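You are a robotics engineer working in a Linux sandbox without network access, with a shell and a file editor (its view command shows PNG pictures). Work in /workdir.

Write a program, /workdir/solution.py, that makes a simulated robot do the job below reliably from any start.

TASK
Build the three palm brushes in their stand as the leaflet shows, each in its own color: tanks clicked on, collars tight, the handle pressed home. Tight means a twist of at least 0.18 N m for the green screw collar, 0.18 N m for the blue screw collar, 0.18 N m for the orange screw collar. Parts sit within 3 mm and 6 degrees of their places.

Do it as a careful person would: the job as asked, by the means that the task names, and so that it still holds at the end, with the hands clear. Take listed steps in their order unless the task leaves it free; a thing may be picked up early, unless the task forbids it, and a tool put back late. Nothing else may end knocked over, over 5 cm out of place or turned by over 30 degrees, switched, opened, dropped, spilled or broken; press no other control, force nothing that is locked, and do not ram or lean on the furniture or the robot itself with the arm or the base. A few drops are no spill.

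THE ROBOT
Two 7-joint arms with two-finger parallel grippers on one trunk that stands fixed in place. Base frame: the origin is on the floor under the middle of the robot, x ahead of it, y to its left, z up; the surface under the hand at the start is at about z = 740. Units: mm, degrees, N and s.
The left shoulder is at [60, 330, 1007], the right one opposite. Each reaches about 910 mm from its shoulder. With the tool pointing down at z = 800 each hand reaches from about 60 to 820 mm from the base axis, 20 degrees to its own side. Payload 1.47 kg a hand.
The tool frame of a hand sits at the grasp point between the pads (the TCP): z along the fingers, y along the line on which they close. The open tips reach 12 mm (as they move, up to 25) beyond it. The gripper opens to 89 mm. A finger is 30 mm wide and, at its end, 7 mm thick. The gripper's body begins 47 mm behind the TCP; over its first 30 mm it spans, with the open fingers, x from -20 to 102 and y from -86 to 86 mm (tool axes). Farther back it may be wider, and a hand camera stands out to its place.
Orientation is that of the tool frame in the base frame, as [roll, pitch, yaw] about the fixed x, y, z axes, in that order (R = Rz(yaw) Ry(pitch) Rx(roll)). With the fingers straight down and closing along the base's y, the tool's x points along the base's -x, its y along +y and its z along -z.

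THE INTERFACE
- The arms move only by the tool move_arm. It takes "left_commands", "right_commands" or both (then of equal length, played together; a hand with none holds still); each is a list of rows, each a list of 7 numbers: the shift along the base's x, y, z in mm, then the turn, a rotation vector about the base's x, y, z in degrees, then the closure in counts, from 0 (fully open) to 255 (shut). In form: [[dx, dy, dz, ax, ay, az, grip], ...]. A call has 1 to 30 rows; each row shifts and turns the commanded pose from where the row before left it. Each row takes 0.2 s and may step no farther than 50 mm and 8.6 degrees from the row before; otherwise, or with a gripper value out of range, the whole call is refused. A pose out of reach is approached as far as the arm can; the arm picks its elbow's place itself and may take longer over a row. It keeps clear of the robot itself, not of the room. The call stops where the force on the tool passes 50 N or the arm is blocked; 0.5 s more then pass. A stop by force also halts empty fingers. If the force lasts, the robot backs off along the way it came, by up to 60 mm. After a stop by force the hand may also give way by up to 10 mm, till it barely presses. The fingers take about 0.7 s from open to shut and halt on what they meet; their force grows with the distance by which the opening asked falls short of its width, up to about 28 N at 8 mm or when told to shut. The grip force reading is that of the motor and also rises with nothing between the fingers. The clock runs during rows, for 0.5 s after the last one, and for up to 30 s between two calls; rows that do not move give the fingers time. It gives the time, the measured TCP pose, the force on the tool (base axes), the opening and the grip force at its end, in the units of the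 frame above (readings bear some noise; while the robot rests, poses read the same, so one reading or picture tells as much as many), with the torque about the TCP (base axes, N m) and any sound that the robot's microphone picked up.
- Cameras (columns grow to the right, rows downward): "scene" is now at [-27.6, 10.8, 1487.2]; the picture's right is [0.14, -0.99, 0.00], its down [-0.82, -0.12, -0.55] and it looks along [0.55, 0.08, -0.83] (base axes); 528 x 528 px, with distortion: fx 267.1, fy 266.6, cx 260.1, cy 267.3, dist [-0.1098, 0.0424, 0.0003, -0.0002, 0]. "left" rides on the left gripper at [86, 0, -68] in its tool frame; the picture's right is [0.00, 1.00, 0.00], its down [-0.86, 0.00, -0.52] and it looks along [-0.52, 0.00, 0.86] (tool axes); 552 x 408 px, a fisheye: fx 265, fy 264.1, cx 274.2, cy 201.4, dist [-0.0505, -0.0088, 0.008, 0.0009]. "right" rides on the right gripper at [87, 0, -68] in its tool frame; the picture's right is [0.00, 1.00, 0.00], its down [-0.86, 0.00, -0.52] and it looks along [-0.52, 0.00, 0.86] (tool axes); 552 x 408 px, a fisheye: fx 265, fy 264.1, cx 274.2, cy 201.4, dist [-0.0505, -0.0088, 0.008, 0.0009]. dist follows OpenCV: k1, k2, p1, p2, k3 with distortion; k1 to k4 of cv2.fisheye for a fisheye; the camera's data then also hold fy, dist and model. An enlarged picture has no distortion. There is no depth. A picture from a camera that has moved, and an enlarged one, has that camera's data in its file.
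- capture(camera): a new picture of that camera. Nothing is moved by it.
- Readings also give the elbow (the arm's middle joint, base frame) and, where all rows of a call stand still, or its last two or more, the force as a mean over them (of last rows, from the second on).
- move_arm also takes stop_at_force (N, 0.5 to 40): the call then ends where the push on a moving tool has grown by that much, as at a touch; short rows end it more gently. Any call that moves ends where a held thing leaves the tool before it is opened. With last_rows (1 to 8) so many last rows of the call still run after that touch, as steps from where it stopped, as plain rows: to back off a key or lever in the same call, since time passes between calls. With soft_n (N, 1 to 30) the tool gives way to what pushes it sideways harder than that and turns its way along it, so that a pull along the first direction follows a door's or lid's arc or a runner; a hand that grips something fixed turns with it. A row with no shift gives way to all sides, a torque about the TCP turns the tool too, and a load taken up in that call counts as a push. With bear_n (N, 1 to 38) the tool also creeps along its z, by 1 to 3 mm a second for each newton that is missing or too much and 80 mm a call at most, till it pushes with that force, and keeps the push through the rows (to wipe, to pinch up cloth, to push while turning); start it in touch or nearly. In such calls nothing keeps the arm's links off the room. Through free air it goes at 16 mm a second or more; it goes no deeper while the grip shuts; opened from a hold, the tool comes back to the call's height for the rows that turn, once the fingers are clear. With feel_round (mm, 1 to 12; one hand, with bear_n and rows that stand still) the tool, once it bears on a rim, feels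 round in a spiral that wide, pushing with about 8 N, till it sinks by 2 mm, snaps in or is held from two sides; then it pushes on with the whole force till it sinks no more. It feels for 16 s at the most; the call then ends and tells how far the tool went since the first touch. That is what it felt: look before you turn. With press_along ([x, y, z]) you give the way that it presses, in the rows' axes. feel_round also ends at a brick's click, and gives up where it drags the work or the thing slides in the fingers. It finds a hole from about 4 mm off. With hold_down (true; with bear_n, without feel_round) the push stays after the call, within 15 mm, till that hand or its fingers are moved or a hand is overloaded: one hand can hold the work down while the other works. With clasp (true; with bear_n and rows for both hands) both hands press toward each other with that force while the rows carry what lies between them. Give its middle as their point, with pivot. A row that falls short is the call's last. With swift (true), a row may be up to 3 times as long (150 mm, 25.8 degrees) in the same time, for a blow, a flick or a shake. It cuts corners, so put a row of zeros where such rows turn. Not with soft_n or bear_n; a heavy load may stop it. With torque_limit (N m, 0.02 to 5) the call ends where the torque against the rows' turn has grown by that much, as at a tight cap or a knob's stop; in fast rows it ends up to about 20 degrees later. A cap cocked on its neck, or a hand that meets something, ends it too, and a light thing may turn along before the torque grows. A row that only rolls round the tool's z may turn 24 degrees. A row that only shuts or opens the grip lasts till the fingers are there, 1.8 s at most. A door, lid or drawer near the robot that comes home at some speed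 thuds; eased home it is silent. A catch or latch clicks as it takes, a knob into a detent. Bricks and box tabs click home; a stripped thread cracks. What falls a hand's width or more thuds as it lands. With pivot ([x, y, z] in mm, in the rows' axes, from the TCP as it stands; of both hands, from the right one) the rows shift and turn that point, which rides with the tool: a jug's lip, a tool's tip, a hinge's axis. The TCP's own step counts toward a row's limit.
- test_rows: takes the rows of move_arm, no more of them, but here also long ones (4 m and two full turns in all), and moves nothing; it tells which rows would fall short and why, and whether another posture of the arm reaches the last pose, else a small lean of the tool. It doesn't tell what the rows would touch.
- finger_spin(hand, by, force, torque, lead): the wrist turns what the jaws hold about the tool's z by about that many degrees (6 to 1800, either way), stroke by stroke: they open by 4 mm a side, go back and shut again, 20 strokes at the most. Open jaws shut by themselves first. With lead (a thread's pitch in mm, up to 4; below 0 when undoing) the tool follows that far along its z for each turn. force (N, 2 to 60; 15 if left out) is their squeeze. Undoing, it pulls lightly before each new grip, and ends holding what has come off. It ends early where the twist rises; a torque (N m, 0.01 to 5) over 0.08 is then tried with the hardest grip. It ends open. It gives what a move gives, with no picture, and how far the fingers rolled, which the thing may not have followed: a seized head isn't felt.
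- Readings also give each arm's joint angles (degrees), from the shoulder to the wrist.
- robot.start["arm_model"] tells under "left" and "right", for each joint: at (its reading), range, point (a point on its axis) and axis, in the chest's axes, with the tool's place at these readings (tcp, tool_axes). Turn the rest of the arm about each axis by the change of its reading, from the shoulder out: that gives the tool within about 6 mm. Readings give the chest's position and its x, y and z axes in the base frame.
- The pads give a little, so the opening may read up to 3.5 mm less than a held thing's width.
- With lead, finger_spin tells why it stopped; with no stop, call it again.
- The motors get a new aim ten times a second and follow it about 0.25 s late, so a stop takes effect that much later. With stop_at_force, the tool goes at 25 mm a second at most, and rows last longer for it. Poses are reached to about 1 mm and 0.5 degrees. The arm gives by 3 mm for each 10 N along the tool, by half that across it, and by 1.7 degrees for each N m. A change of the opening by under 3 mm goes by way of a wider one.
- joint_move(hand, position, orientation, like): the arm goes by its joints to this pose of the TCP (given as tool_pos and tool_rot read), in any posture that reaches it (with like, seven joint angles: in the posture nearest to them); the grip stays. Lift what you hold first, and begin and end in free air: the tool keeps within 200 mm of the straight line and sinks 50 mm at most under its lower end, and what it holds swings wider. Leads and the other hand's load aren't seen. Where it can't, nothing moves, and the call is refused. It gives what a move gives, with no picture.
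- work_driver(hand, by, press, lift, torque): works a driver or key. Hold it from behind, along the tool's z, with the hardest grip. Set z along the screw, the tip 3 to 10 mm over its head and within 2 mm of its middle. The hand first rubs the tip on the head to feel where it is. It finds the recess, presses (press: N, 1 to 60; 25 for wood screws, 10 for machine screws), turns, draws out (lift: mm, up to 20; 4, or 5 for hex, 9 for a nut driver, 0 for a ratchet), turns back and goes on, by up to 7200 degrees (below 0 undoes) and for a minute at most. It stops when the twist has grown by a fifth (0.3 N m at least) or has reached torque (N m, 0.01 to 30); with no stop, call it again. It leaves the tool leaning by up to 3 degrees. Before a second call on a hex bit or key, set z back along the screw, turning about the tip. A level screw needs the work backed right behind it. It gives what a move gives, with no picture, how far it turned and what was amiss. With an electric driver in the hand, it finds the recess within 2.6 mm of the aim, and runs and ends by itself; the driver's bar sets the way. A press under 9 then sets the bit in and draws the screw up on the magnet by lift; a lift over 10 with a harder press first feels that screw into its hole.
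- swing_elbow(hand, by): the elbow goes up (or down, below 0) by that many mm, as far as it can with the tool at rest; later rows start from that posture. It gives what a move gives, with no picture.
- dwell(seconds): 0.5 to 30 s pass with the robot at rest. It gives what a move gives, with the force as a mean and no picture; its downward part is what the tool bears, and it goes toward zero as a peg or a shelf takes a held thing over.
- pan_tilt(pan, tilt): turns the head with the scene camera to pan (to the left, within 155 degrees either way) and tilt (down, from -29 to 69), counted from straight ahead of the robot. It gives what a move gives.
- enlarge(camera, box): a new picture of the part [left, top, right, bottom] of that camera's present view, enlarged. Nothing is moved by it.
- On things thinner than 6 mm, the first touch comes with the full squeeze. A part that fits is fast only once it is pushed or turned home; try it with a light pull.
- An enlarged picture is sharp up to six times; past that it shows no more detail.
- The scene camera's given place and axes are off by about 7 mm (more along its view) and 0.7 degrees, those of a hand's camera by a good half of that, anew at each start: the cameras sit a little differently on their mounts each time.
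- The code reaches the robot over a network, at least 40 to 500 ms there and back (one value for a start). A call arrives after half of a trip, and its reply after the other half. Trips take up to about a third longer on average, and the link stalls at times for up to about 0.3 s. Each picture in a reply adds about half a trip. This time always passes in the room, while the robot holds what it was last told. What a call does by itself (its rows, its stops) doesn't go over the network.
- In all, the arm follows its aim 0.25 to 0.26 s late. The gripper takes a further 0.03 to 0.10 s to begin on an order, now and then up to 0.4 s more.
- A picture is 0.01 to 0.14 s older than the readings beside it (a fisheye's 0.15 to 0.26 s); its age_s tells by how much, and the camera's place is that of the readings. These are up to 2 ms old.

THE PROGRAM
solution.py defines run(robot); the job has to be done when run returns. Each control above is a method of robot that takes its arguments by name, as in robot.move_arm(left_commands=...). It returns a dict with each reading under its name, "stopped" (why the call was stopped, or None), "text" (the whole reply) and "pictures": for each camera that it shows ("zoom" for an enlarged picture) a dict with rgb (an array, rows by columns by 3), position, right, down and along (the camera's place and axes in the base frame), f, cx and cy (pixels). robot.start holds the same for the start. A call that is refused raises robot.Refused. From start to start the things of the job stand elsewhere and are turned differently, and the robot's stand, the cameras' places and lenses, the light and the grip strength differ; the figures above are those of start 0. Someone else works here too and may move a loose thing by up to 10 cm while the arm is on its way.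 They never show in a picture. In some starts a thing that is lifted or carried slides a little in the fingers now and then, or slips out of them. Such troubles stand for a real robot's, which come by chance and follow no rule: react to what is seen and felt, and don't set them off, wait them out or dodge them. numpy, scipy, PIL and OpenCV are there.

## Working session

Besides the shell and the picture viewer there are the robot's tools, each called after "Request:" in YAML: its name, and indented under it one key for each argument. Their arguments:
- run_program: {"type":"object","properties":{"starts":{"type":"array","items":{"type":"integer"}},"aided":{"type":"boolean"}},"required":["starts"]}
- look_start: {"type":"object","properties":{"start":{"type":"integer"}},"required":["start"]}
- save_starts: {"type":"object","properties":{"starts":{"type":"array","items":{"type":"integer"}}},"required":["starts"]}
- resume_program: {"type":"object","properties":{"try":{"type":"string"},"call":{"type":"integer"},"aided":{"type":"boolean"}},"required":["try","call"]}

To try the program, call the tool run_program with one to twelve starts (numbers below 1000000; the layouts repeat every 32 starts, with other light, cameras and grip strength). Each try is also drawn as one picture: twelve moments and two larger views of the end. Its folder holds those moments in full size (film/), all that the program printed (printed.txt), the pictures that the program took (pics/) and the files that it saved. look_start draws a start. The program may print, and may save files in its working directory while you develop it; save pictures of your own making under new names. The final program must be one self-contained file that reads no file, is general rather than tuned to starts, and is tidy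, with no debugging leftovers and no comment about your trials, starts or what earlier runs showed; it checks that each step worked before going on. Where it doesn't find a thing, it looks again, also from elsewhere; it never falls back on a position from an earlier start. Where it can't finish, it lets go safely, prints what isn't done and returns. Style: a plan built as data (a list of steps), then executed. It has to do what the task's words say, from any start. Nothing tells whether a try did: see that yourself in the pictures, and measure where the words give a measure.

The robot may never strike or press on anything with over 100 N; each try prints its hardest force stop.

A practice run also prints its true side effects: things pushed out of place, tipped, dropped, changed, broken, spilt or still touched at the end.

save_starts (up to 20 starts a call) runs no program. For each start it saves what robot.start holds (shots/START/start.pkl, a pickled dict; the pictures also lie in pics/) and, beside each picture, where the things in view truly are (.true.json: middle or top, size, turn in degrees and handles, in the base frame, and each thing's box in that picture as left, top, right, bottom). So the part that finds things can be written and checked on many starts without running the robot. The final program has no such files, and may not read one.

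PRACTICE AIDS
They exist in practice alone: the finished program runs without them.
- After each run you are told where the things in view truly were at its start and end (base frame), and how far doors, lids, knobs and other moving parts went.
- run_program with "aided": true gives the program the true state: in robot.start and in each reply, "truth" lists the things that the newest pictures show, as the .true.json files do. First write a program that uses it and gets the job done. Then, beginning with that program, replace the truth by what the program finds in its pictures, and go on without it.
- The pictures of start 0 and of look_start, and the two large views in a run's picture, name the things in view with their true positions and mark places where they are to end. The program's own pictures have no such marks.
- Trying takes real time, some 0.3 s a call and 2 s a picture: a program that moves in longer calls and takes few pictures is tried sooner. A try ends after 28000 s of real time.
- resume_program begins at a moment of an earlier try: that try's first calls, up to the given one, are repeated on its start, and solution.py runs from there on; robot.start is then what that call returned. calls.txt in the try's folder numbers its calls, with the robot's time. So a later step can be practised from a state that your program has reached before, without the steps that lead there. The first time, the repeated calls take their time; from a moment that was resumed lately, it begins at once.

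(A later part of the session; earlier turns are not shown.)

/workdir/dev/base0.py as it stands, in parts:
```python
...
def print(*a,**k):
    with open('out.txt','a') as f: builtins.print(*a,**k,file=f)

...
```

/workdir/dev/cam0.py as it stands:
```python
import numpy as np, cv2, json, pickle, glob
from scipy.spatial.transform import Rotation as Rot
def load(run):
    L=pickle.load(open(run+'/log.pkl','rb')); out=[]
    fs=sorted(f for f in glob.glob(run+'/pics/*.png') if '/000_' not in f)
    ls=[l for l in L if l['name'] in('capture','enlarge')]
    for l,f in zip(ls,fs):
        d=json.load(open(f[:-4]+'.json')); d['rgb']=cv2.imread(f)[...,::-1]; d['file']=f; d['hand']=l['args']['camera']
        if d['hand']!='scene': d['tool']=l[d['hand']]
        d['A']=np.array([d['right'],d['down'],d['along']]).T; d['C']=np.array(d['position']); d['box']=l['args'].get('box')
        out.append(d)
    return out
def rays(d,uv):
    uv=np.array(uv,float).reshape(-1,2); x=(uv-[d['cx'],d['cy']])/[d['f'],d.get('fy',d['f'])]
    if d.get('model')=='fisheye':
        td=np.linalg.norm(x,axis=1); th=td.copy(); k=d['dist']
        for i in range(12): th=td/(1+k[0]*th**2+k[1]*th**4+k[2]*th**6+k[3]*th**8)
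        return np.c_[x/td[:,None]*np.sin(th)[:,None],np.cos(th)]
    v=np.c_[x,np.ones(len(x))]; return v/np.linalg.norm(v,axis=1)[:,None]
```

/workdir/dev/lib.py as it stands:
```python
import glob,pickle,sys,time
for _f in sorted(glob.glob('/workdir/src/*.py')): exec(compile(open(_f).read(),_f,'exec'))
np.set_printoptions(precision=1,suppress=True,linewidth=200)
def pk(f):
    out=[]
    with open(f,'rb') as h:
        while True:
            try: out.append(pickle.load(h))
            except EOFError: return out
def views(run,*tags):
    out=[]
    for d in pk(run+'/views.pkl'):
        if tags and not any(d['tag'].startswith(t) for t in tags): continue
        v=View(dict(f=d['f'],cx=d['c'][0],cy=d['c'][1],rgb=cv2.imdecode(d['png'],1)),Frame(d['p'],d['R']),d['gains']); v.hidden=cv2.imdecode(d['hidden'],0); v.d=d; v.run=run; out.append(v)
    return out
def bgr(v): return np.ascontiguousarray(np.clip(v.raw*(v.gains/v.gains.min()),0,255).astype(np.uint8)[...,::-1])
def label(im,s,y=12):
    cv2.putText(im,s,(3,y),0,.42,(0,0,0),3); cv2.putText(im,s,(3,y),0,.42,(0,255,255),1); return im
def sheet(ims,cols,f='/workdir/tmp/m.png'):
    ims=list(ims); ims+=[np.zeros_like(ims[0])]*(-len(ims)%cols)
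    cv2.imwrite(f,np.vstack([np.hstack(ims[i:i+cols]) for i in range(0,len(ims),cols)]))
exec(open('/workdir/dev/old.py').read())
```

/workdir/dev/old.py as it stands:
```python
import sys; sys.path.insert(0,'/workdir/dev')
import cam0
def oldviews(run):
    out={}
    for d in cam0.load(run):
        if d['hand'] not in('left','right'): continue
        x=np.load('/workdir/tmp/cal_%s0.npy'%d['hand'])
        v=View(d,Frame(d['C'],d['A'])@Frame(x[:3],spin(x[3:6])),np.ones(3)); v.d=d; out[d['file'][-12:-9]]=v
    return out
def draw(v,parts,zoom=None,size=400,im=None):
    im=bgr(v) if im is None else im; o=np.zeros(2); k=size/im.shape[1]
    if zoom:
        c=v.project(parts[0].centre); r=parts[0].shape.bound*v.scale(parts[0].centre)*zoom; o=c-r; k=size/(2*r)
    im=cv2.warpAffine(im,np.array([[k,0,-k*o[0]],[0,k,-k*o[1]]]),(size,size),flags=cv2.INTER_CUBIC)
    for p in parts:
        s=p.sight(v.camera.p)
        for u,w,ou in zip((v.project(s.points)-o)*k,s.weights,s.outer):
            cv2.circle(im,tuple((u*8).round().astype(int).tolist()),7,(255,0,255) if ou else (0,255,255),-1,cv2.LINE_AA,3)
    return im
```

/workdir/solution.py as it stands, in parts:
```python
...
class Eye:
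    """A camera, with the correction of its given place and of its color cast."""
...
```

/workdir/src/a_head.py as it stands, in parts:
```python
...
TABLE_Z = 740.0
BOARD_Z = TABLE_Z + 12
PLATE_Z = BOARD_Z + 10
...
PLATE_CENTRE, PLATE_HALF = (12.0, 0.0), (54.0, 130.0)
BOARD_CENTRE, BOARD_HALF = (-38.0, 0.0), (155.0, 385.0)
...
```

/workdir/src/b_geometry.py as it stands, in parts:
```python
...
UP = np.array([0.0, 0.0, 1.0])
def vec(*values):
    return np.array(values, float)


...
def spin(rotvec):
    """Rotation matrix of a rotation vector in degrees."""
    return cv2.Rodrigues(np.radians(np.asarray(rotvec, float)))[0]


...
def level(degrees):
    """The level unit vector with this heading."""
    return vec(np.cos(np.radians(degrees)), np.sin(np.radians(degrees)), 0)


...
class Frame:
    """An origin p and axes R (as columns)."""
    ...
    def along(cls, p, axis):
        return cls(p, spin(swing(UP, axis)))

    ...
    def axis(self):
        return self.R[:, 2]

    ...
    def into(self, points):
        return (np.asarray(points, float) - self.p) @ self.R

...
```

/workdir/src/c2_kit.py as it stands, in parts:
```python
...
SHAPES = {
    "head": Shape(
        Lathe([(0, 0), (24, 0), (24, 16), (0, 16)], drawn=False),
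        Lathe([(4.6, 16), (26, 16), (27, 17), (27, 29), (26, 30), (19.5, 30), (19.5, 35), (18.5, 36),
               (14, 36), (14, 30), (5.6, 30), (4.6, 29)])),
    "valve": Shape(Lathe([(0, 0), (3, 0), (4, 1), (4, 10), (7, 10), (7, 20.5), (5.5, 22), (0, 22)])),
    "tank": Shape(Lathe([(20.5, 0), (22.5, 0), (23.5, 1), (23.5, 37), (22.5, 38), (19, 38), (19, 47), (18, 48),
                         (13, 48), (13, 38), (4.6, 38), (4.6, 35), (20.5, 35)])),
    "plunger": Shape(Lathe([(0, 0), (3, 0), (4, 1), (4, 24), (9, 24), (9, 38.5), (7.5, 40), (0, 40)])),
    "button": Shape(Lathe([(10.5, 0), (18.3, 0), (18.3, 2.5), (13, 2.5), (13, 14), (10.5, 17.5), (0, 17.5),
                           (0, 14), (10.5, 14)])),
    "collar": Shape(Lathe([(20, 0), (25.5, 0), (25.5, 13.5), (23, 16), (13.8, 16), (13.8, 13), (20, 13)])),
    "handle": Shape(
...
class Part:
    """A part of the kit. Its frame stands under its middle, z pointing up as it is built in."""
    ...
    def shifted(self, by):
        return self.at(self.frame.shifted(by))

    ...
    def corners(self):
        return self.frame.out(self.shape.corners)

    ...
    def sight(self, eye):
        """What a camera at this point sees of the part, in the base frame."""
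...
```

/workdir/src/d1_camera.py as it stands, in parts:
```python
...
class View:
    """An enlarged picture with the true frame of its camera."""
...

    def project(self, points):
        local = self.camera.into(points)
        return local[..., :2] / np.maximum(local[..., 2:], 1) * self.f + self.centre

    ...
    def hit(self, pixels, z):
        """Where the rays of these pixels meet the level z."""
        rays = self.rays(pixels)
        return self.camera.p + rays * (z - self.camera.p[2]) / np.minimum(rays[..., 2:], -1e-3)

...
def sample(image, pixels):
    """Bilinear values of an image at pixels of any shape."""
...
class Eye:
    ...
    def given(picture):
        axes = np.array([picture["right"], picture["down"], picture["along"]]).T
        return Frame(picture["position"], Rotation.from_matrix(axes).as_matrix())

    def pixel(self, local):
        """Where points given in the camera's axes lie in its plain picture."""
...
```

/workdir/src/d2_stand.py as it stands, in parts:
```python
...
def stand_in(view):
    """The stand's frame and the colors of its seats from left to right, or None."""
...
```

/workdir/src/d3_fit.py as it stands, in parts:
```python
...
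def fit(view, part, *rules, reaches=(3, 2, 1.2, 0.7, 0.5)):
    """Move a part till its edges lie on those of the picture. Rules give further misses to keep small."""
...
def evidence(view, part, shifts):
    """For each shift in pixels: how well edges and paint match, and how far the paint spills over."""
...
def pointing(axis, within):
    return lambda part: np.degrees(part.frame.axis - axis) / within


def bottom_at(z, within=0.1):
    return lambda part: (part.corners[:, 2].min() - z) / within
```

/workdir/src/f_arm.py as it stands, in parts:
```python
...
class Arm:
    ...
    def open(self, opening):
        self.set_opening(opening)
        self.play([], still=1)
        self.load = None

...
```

View /workdir/tmp/m.png

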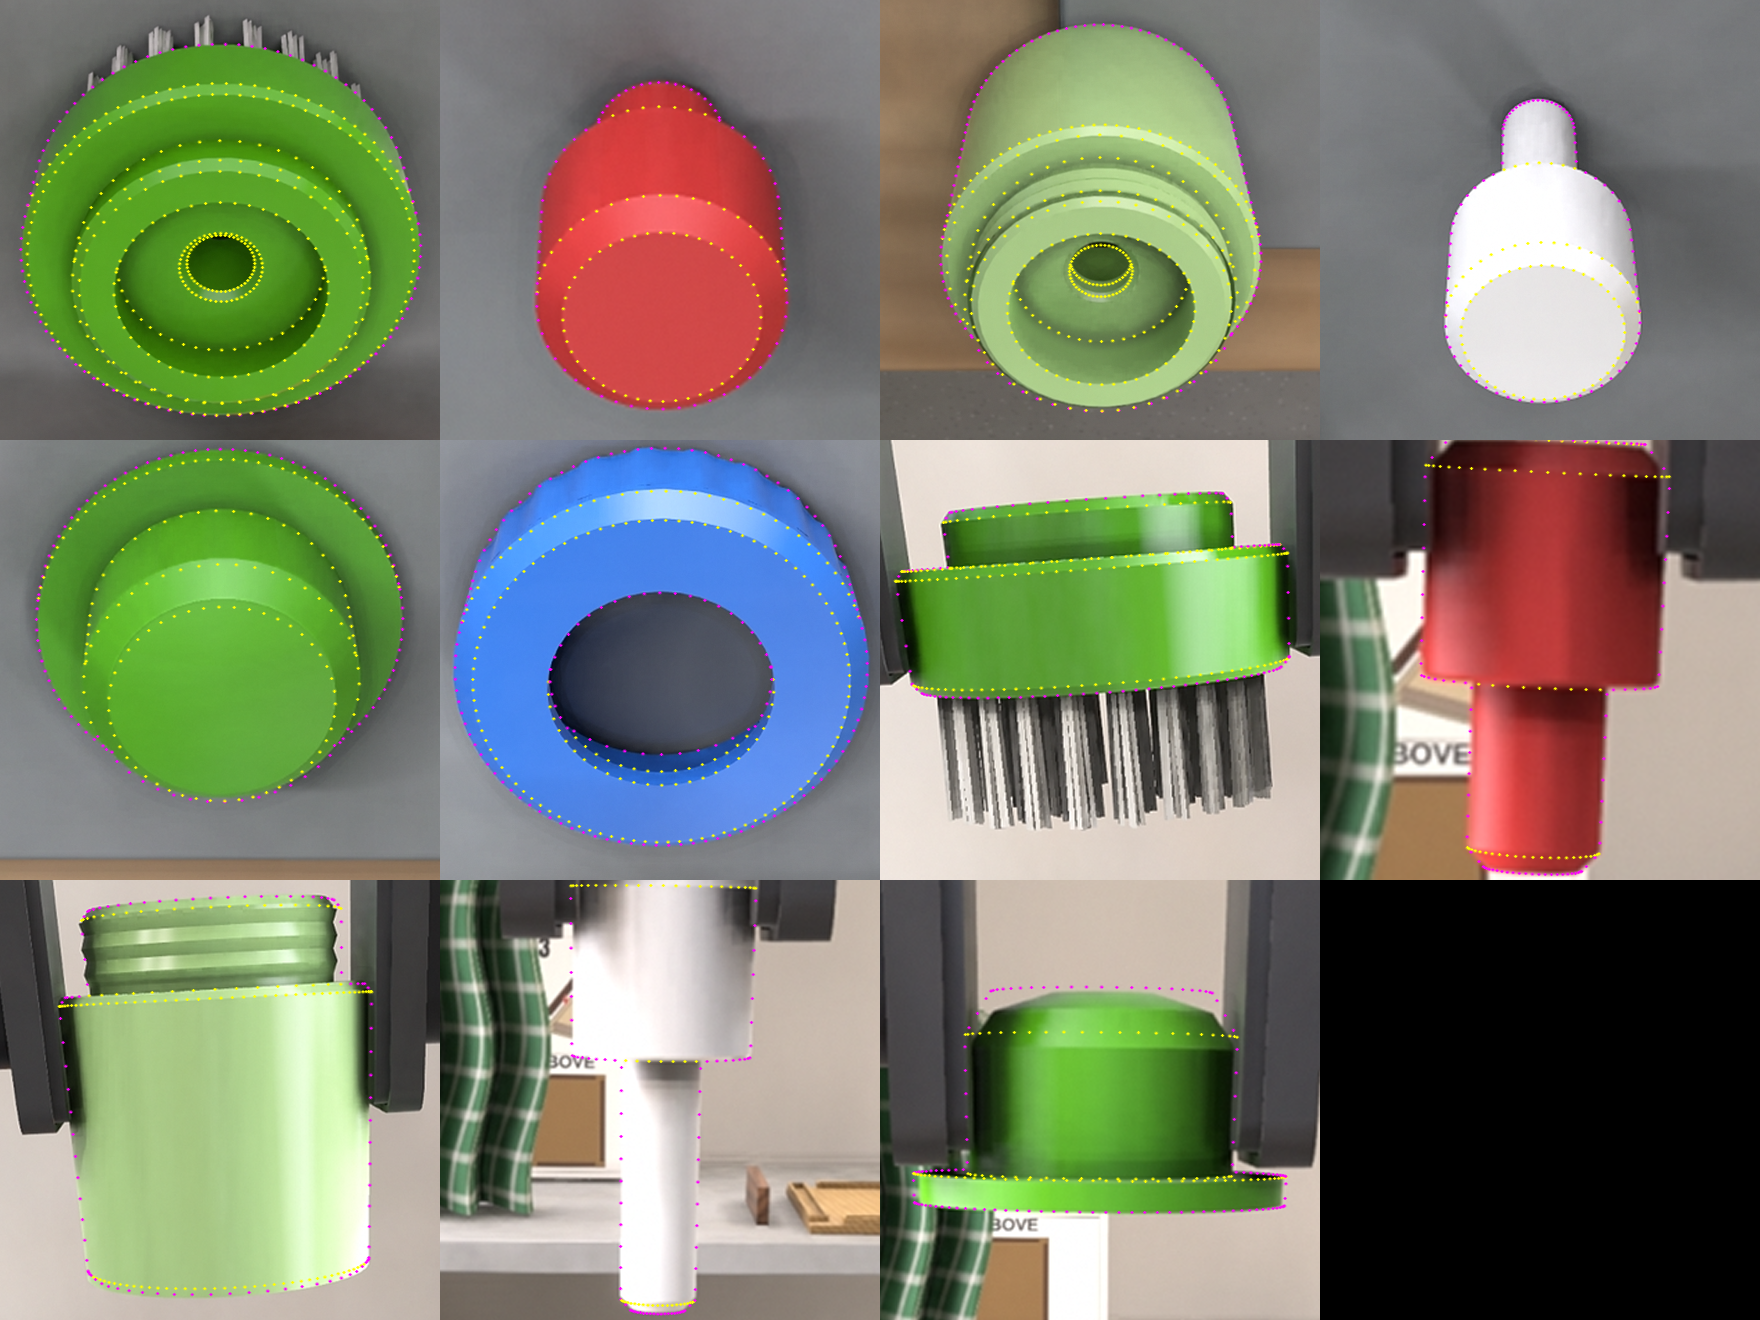

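```bash
cd /workdir && python3 - <<'E'
s=open('src/c2_kit.py').read()
s=s.replace('''[(20.5, 0), (22.5, 0), (23.5, 1), (23.5, 37), (22.5, 38), (19, 38), (19, 47), (18, 48),
                         (13, 48), (13, 38), (4.6, 38), (4.6, 35), (20.5, 35)]''','''[(21, 0), (22.4, 0), (23.4, 1), (23.4, 37), (22.4, 38), (18.5, 38), (18.5, 47), (17.4, 48),
                         (13, 48), (13, 38), (5.4, 38), (4.6, 37.2), (4.6, 32), (20, 32), (20, 1)]''')
s=s.replace('''[(10.5, 0), (18.3, 0), (18.3, 2.5), (13, 2.5), (13, 14), (10.5, 17.5), (0, 17.5),
                           (0, 14), (10.5, 14)]''','''[(10.5, 0), (18, 0), (18, 3), (13, 3), (13, 13), (11, 16), (3, 18), (0, 18),
                           (0, 12), (10.5, 12)]''')
open('src/c2_kit.py','w').write(s)
s=open('src/d1_camera.py').read()
s=s.replace('''    def project(self, points):''','''    def reduced(self, factor):
        """The same view with fewer pixels."""
        if factor > 0.8:
            return self
        size = round(len(self.raw) * factor)
        factor = size / len(self.raw)
        cx, cy = (self.centre + 0.5) * factor - 0.5
        rgb, hidden = (cv2.resize(image, None, fx=factor, fy=factor, interpolation=cv2.INTER_AREA)
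                       for image in (self.raw, self.hidden))
        view = View(dict(rgb=rgb, f=self.f * factor, cx=cx, cy=cy), self.camera, self.gains)
        view.hidden = hidden
        return view

    def project(self, points):''')
open('src/d1_camera.py','w').write(s)
s=open('src/d3_fit.py').read()
s+='''

def scores(view, part, shifts):
    edges, body, spill = evidence(view, part, shifts)
    if part.paint in ("pale orange", "wood"):   # the table has this color too
        spill = 0.1 * spill
    return edges * (0.2 + 0.8 * np.minimum(body / 0.85, 1)) * (1 - 0.6 * spill)


def scored(view, part):
    part.score = float(scores(view, part, np.zeros((1, 2), int))[0])
    return part


def slid(view, part, pixel, bottom):
    """The part with its middle on a pixel's ray and its lowest point at a height."""
    above = part.centre[2] - part.corners[:, 2].min()
    return part.shifted(view.hit(pixel, bottom + above) - part.centre)


def best_shift(view, part, within):
    """The part moved on its level, by up to within mm, to where it matches best."""
    span = int(within * view.scale(part.centre) / 2) + 1
    shifts = 2 * np.mgrid[-span:span + 1, -span:span + 1].reshape(2, -1).T
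    found = scores(view, part, shifts)
    part = slid(view, part, view.project(part.centre) + shifts[found.argmax()], part.corners[:, 2].min())
    part.score = found.max()
    return part


def coarse(view, shape, point):
    return view.reduced(32 / (shape.bound * view.scale(point)))


ATTITUDES = [Frame.along(np.zeros(3), spin(level(360 * i / count) * tilt) @ UP)
             for tilt, count in ((0, 1), (180, 1), (22, 8), (42, 12), (66, 12), (90, 24), (114, 12),
                                 (138, 10), (158, 6))
             for i in range(count)]


def search(view, kind, color, pixel, stand):
    """The pose in which a part lying at about this pixel matches best."""
    point = view.hit(pixel, BOARD_Z + 10)
    small = coarse(view, SHAPES[kind], point)
    ground = grounds_near(stand, point, 0)[0]
    tries = [best_shift(small, slid(view, Part(kind, color, frame), pixel, ground), 0.6 * SHAPES[kind].bound)
             for frame in ATTITUDES]
    tries = [tries[0]] + sorted(tries[1:], key=lambda part: -part.score)[:6]
    if max(part.score for part in tries) < 0.25:
        return tries[0]
    return max((settle(view, small, part, stand) for part in tries), key=lambda part: part.score)


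def settle(view, small, part, stand):
    """Fit a loose part, first freely and then resting on the ground that is under it."""
    level_rules = [pointing(part.frame.axis, 0.1)] if abs(part.frame.axis[2]) > 0.9999 else []
    rough = bottom_at(part.corners[:, 2].min(), 8)
    part = fit(small, part, rough, *level_rules, reaches=(4, 3, 2, 1))
    part = fit(view, part, rough, *level_rules, reaches=(1.5, 0.7))
    scale, bottom = view.scale(part.centre), part.corners[:, 2].min()
    doubt = 3 + 0.6 * view.f / scale ** 2 / part.shape.bound
    for ground in sorted((TABLE_Z, BOARD_Z, PLATE_Z), key=lambda z: abs(z - bottom)):
        there = slid(view, part, view.project(part.centre), ground)
        foot = there.corners[there.corners[:, 2] < ground + 1.5].mean(axis=0)
        if abs(ground - bottom) < doubt and ground in grounds_near(stand, foot, 1.5 + 3 / scale):
            part = fit(view, there, bottom_at(ground), *level_rules, reaches=(0.8, 0.5))
            scored(view, part).score += 0.04 * len(level_rules)
            return part
    scored(view, part).score -= 0.08
    return part


def grounds_near(stand, point, margin):
    """The heights of the surfaces that lie under a point, give or take a margin."""
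    local = stand.into(point)[:2]
    plate, board = ((np.abs(local - centre) - half).max()
                    for centre, half in ((PLATE_CENTRE, PLATE_HALF), (BOARD_CENTRE, BOARD_HALF)))
    return [z for z, there in ((PLATE_Z, plate <= margin), (BOARD_Z, board <= margin and plate >= -margin),
                               (TABLE_Z, board >= -margin)) if there]
'''
open('src/d3_fit.py','w').write(s)
E
cat >> dev/old.py <<'E'
def kc(t):
    n=t['name'].split(); k=n[-1]; return k,{'valve':'red','plunger':'white','handle':'wood'}.get(k,n[0])
E
cat > dev/t.py <<'E'
exec(open('/workdir/dev/lib.py').read())
ims=[];res=[]
for r in ('3','8','11'):
    for v in views('runs/015_start'+r,'over'):
        t=v.d['thing']; k,c=kc(t); st=Frame(*v.d['stand']); t0=time.time()
        p=search(v,k,c,v.project(vec(*t['centre'])+vec(3,-3,0)),st)
        s=p.sight(v.camera.p); h=[sample(x,v.project(s.body)) for x in v.hsv]
        print(r,p,p.centre-t['centre'],round(p.tilt),t['tilt'],round(p.score,2),np.ravel(evidence(v,p,np.zeros((1,2),int)))*100,'free dz',round(fit(v,p).centre[2]-p.centre[2],1),round(time.time()-t0,2),np.percentile(h[0],[5,95]),np.percentile(h[1],[5,95])*100,round(v.grain,3))
        ims.append(draw(v,[p],1.2,230))
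sheet(ims,7)
E
python3 dev/t.py
```

```text
3 white plunger [-0.1  0.2  0. ] 0 0 0.96 [92.5 95.8  0. ] free dz 0.7 1.14 [ 14.5 313.8] [1.2 8.6] 0.013
3 blue tank [-0.1 -0.3  0.1] 0 0 0.91 [ 92.6 100.   10.4] free dz 1.2 1.65 [211.8 216.6] [24.  43.4] 0.014
3 white plunger [0.1 0.  0. ] 0 0 0.97 [93.4 89.5  0.5] free dz 1.0 0.7 [ 13.  217.2] [ 1.9 19. ] 0.017
3 white plunger [-0.3 -0.   0. ] 0 0 0.95 [91.8 93.3  1.8] free dz 0.7 0.58 [ 28.4 241.5] [ 0.8 11.1] 0.012
3 blue head [ 0.2  0.4 -0.6] 25 25 0.93 [93.3 97.2  0. ] free dz 0.4 1.6 [216.7 222.9] [48.8 85. ] 0.014
3 green tank [-0.5 -0.7  0. ] 180 180 0.88 [83.9 99.2  0.3] free dz 2.0 1.35 [ 73.6 100.3] [28.5 55.1] 0.014
3 red valve [ 0.3  0.3 -0. ] 0 0 1.0 [ 96.3 100.    0. ] free dz -1.2 1.68 [1.1 4.5] [67.  73.1] 0.012
3 green button [ 0.1 -0.   0.9] 43 42 0.93 [ 93. 100.   0.] free dz -1.7 1.5 [93.7 97.5] [68.  84.8] 0.012
3 blue button [-0.   1.   1.3] 33 31 0.36 [53.4 49.5  0. ] free dz -1.8 0.8 [ 32.5 219.6] [39.6 76.1] 0.012
3 red valve [ 0.3  0.2 -0. ] 0 0 0.99 [ 94.6 100.    0. ] free dz -0.5 0.62 [0.5 4.2] [67.1 73.6] 0.014
8 white plunger [0.4 0.3 0. ] 0 0 0.74 [90.2 61.4  1.4] free dz 1.7 1.23 [27.3 60. ] [ 0.1 12. ] 0.012
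8 blue tank [0.2 0.4 0. ] 0 0 0.89 [90.6 89.7 10.4] free dz 1.7 1.62 [203.4 257.6] [ 5.5 45.1] 0.016
8 green tank [0.3 0.1 0. ] 0 0 0.89 [ 90.4 100.   10.4] free dz 1.5 0.72 [ 84.5 100.9] [22.1 47.9] 0.013
8 red valve [ 0.3  0.5 -0. ] 0 0 1.0 [ 96.2 100.    0. ] free dz -1.1 0.77 [  0.4 359.7] [64.  76.2] 0.017
8 blue collar [1.  0.7 0.3] 23 23 0.93 [92.6 97.2  0.1] free dz -1.4 1.14 [216.6 224.2] [52.3 78.9] 0.013
8 green button [0.1 0.9 0.5] 35 33 0.89 [ 89.2 100.    0. ] free dz -1.9 0.68 [93.6 98.9] [65.2 80.7] 0.013
8 white plunger [ 1.1  0.6 -0.1] 90 90 0.88 [92.4 79.6  0. ] free dz -0.4 0.68 [13.1 28.4] [ 4.7 20.3] 0.014
8 white plunger [0.4 0.  0. ] 0 0 0.97 [ 93.2 100.    0. ] free dz 0.7 0.59 [  9.7 352.8] [1.8 9.8] 0.012
11 red valve [-0.  -0.5 -0. ] 89 90 0.89 [89.1 95.5  0. ] free dz -1.0 0.76 [  1.1 321.7] [59.1 76.3] 0.014
11 green tank [-0.3 -0.1  0. ] 0 0 0.94 [91.5 98.4  3.6] free dz 1.5 0.93 [82.8 92.8] [32.5 44.9] 0.013
11 blue tank [-0.5 -0.2  0. ] 180 180 0.85 [81.5 94.   0. ] free dz 2.4 0.78 [210.5 215.7] [15.4 44. ] 0.014
```

View /workdir/tmp/m.png

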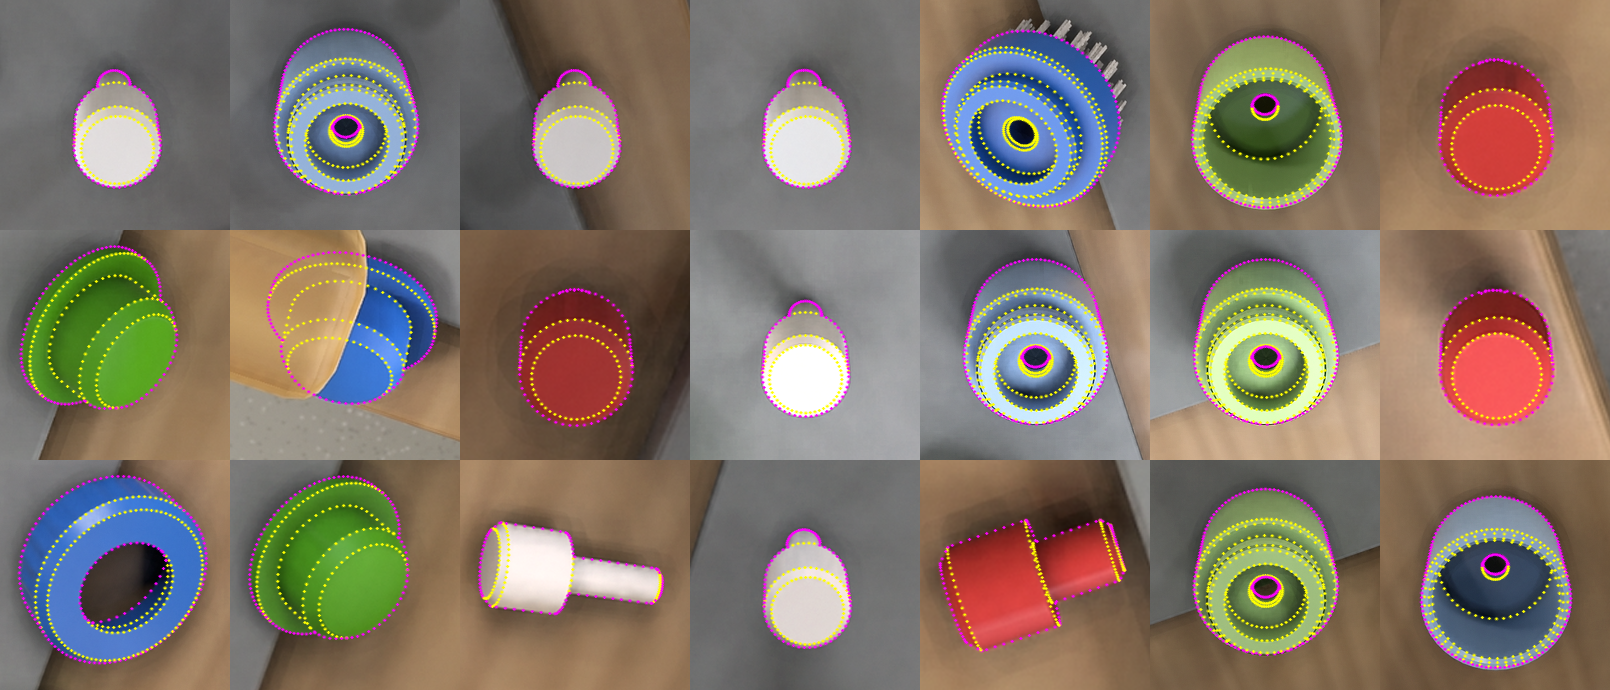

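```bash
cd /workdir && python3 - <<'E'
s=open('src/c2_kit.py').read()
s=s.replace('''[(21, 0), (22.4, 0), (23.4, 1), (23.4, 37), (22.4, 38), (18.5, 38), (18.5, 47), (17.4, 48),
                         (13, 48), (13, 38), (5.4, 38), (4.6, 37.2), (4.6, 32), (20, 32), (20, 1)]''','''[(21, 0), (22.5, 0), (23.5, 1), (23.5, 37), (22.5, 38), (18.6, 38), (18.6, 47), (17.5, 48),
                         (13, 48), (13, 38), (5.4, 38), (4.6, 37.2), (4.6, 30), (20, 30), (20, 1)]''')
s=s.replace("(18, 0), (18, 3), (13, 3), (13, 13), (11, 16)","(17.9, 0), (17.9, 3), (12.9, 3), (12.9, 13), (10.9, 16)").replace("(25.5, 0), (25.5, 13.5)","(25.3, 0), (25.3, 13.5)")
open('src/c2_kit.py','w').write(s)
E
cat > dev/t.py <<'E'
exec(open('/workdir/dev/lib.py').read())
ims=[]
for s in range(16):
    st=pickle.load(open(f'shots/{s}/start.pkl','rb')); pic=st['pictures']['scene']; e=Eye(None,'scene',pic); cam=e.given(pic)
    ys,xs=np.meshgrid(np.arange(800,-700,-3.4),np.arange(1400,150,-3.4))
    P=np.c_[xs.ravel(),ys.ravel(),np.full(xs.size,740)]
    im=sample(np.asarray(pic['rgb']),e.pixel(cam.into(P)).reshape(*xs.shape,2))
    ims.append(label(np.ascontiguousarray(im[...,::-1]),str(s)))
sheet(ims,4)
E
python3 dev/t.py; grep -h -A12 leaflet shots/*/pics/*.true.json | head -30 | tr -d ' \n' | cut -c1-600
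```

```text
(no output)
```

View /workdir/tmp/m.png

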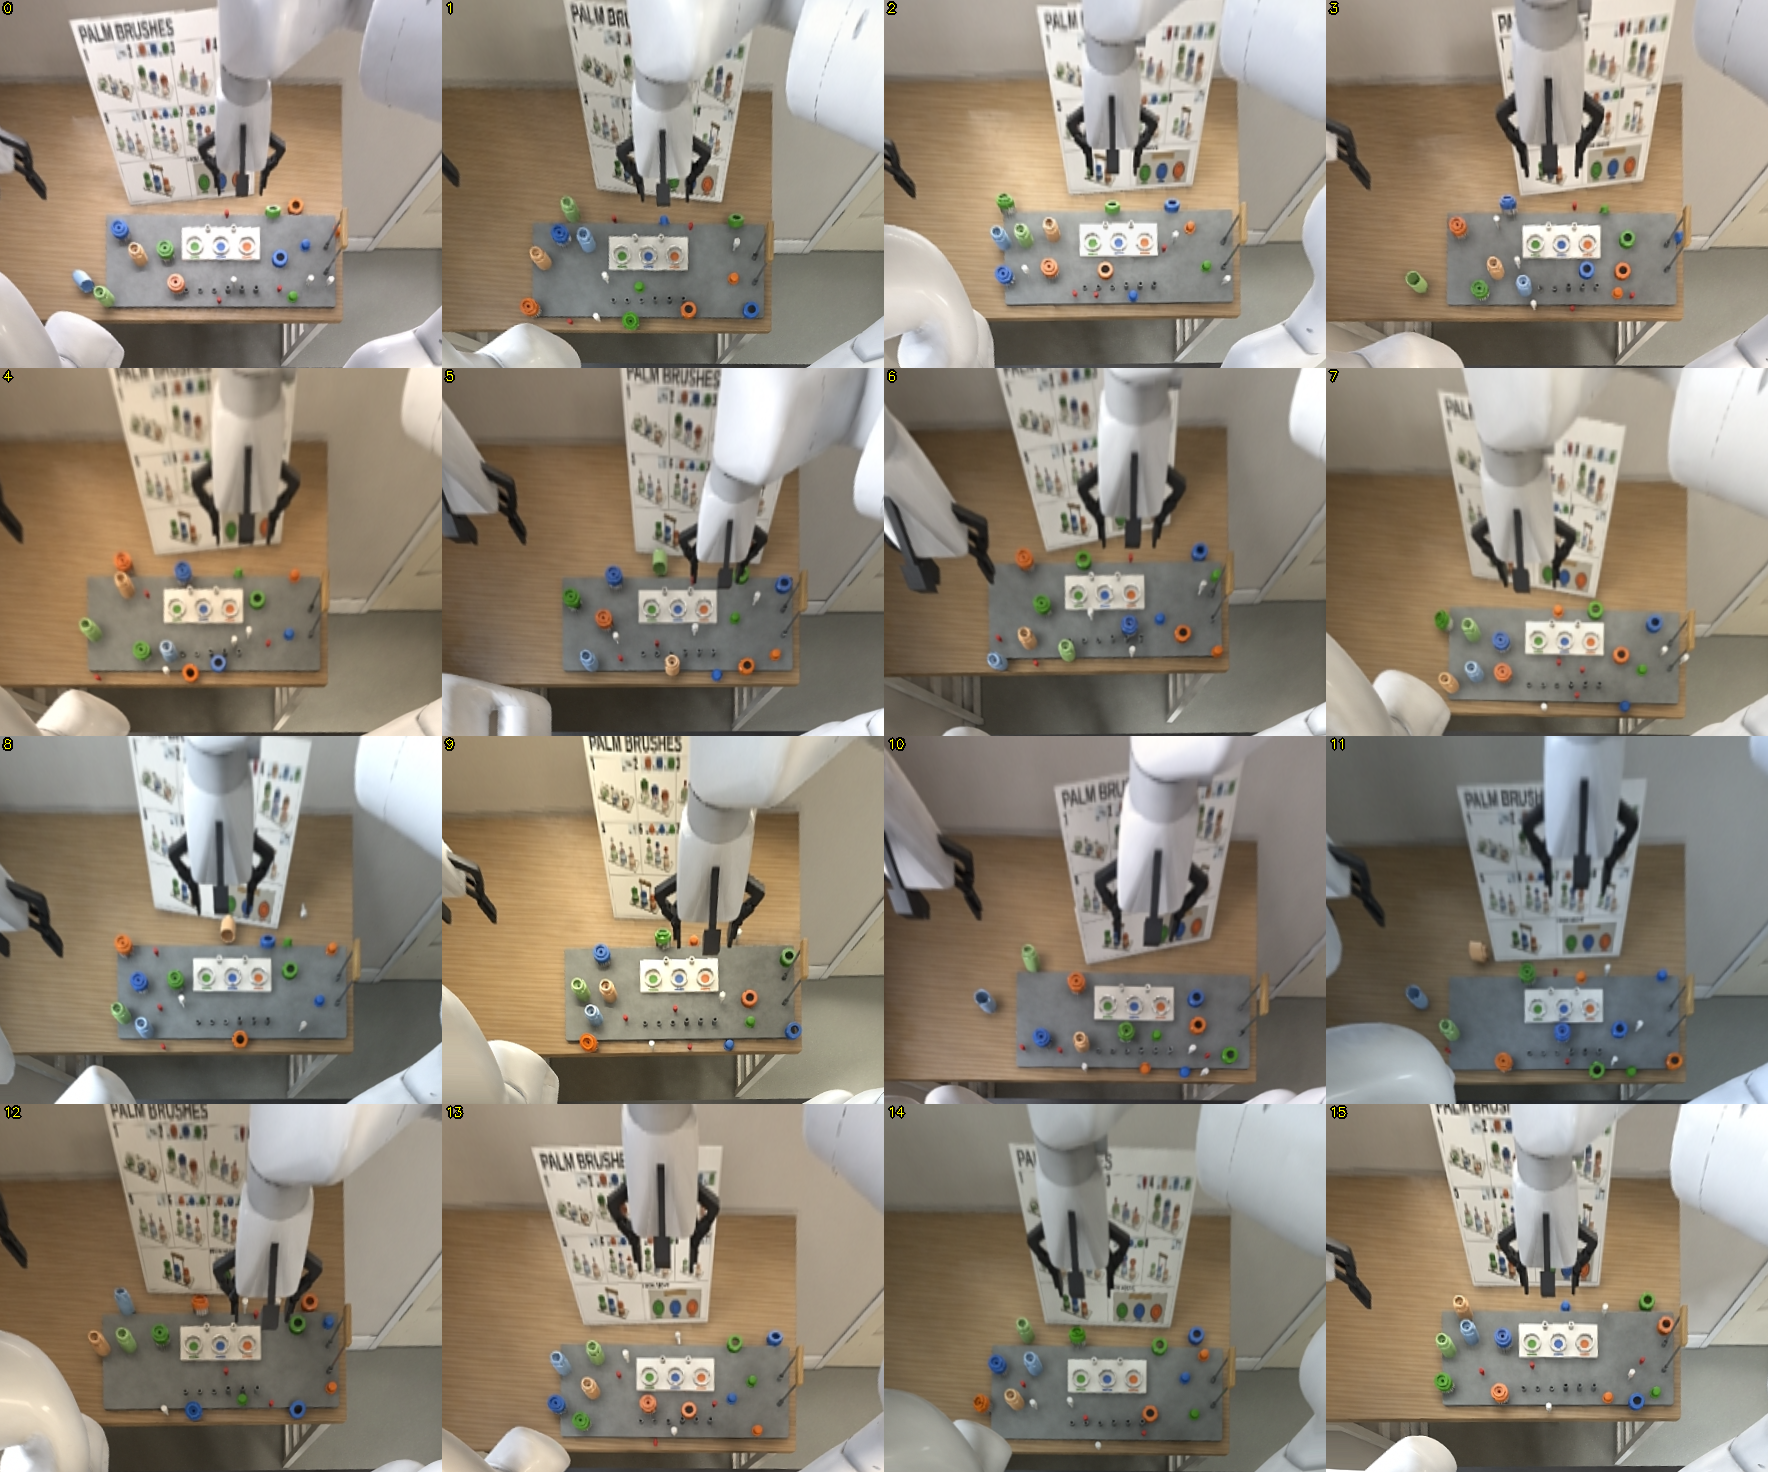

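```bash
cd /workdir && cat > dev/t.py <<'E'
exec(open('/workdir/dev/lib.py').read())
from scipy.optimize import minimize
ims=[]
for r in ('3','8','11'):
    v0=views('runs/015_start'+r,'scene0')[0]; v=views('runs/015_start'+r,'scenewide')[0]; v0.gains=v.gains
    st,o=stand_in(v0)
    h,s,val=v.hsv; im=bgr(v)
    m=((s<.2)&(val>np.quantile(val,.80))).astype(np.uint8); m=cv2.morphologyEx(m,cv2.MORPH_CLOSE,np.ones((5,5)))
    n,l,stt,c=cv2.connectedComponentsWithStats(m); k=1+stt[1:,4].argmax(); hull=cv2.convexHull(np.argwhere(l==k)[:,::-1].copy())
    q=cv2.approxPolyDP(hull,12,True)[:,0]; print(q.tolist())
    if len(q)==4:
        q=q[np.argsort(-q[:,1])]; b=q[:2][np.argsort(q[:2,0])]; t=q[2:][np.argsort(q[2:,0])]
        B=v.hit(b,740); W=norm(B[0]-B[1]); z=min(np.arange(800,1200),key=lambda z:abs(norm(np.diff(v.hit(t,z),axis=0))-W)); T=v.hit(t,z)
        print(st.into(B).ravel(),W,z,(T-B).ravel())
    ims.append(im)
sheet(ims,3)
E
python3 dev/t.py
```

```text
[[453, 71], [429, 266], [178, 275], [170, 75]]
[ 188.2  138.2  740.   247.4 -278.5  740. ] 420.8800927106522 996 [153.5  19.3 256.  143.6  18.1 256. ]
[[389, 81], [355, 278], [110, 249], [110, 52]]
[ 259.6  264.3  740.   198.3 -151.8  740. ] 420.54440564155124 1004 [141.3 -27.  264.  128.4 -25.1 264. ]
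[[394, 74], [377, 278], [125, 283], [98, 81]]
[ 184.4  230.5  740.   195.7 -188.6  740. ] 419.16687751781274 1005 [138.5   5.7 265.  144.8   6.2 265. ]
```

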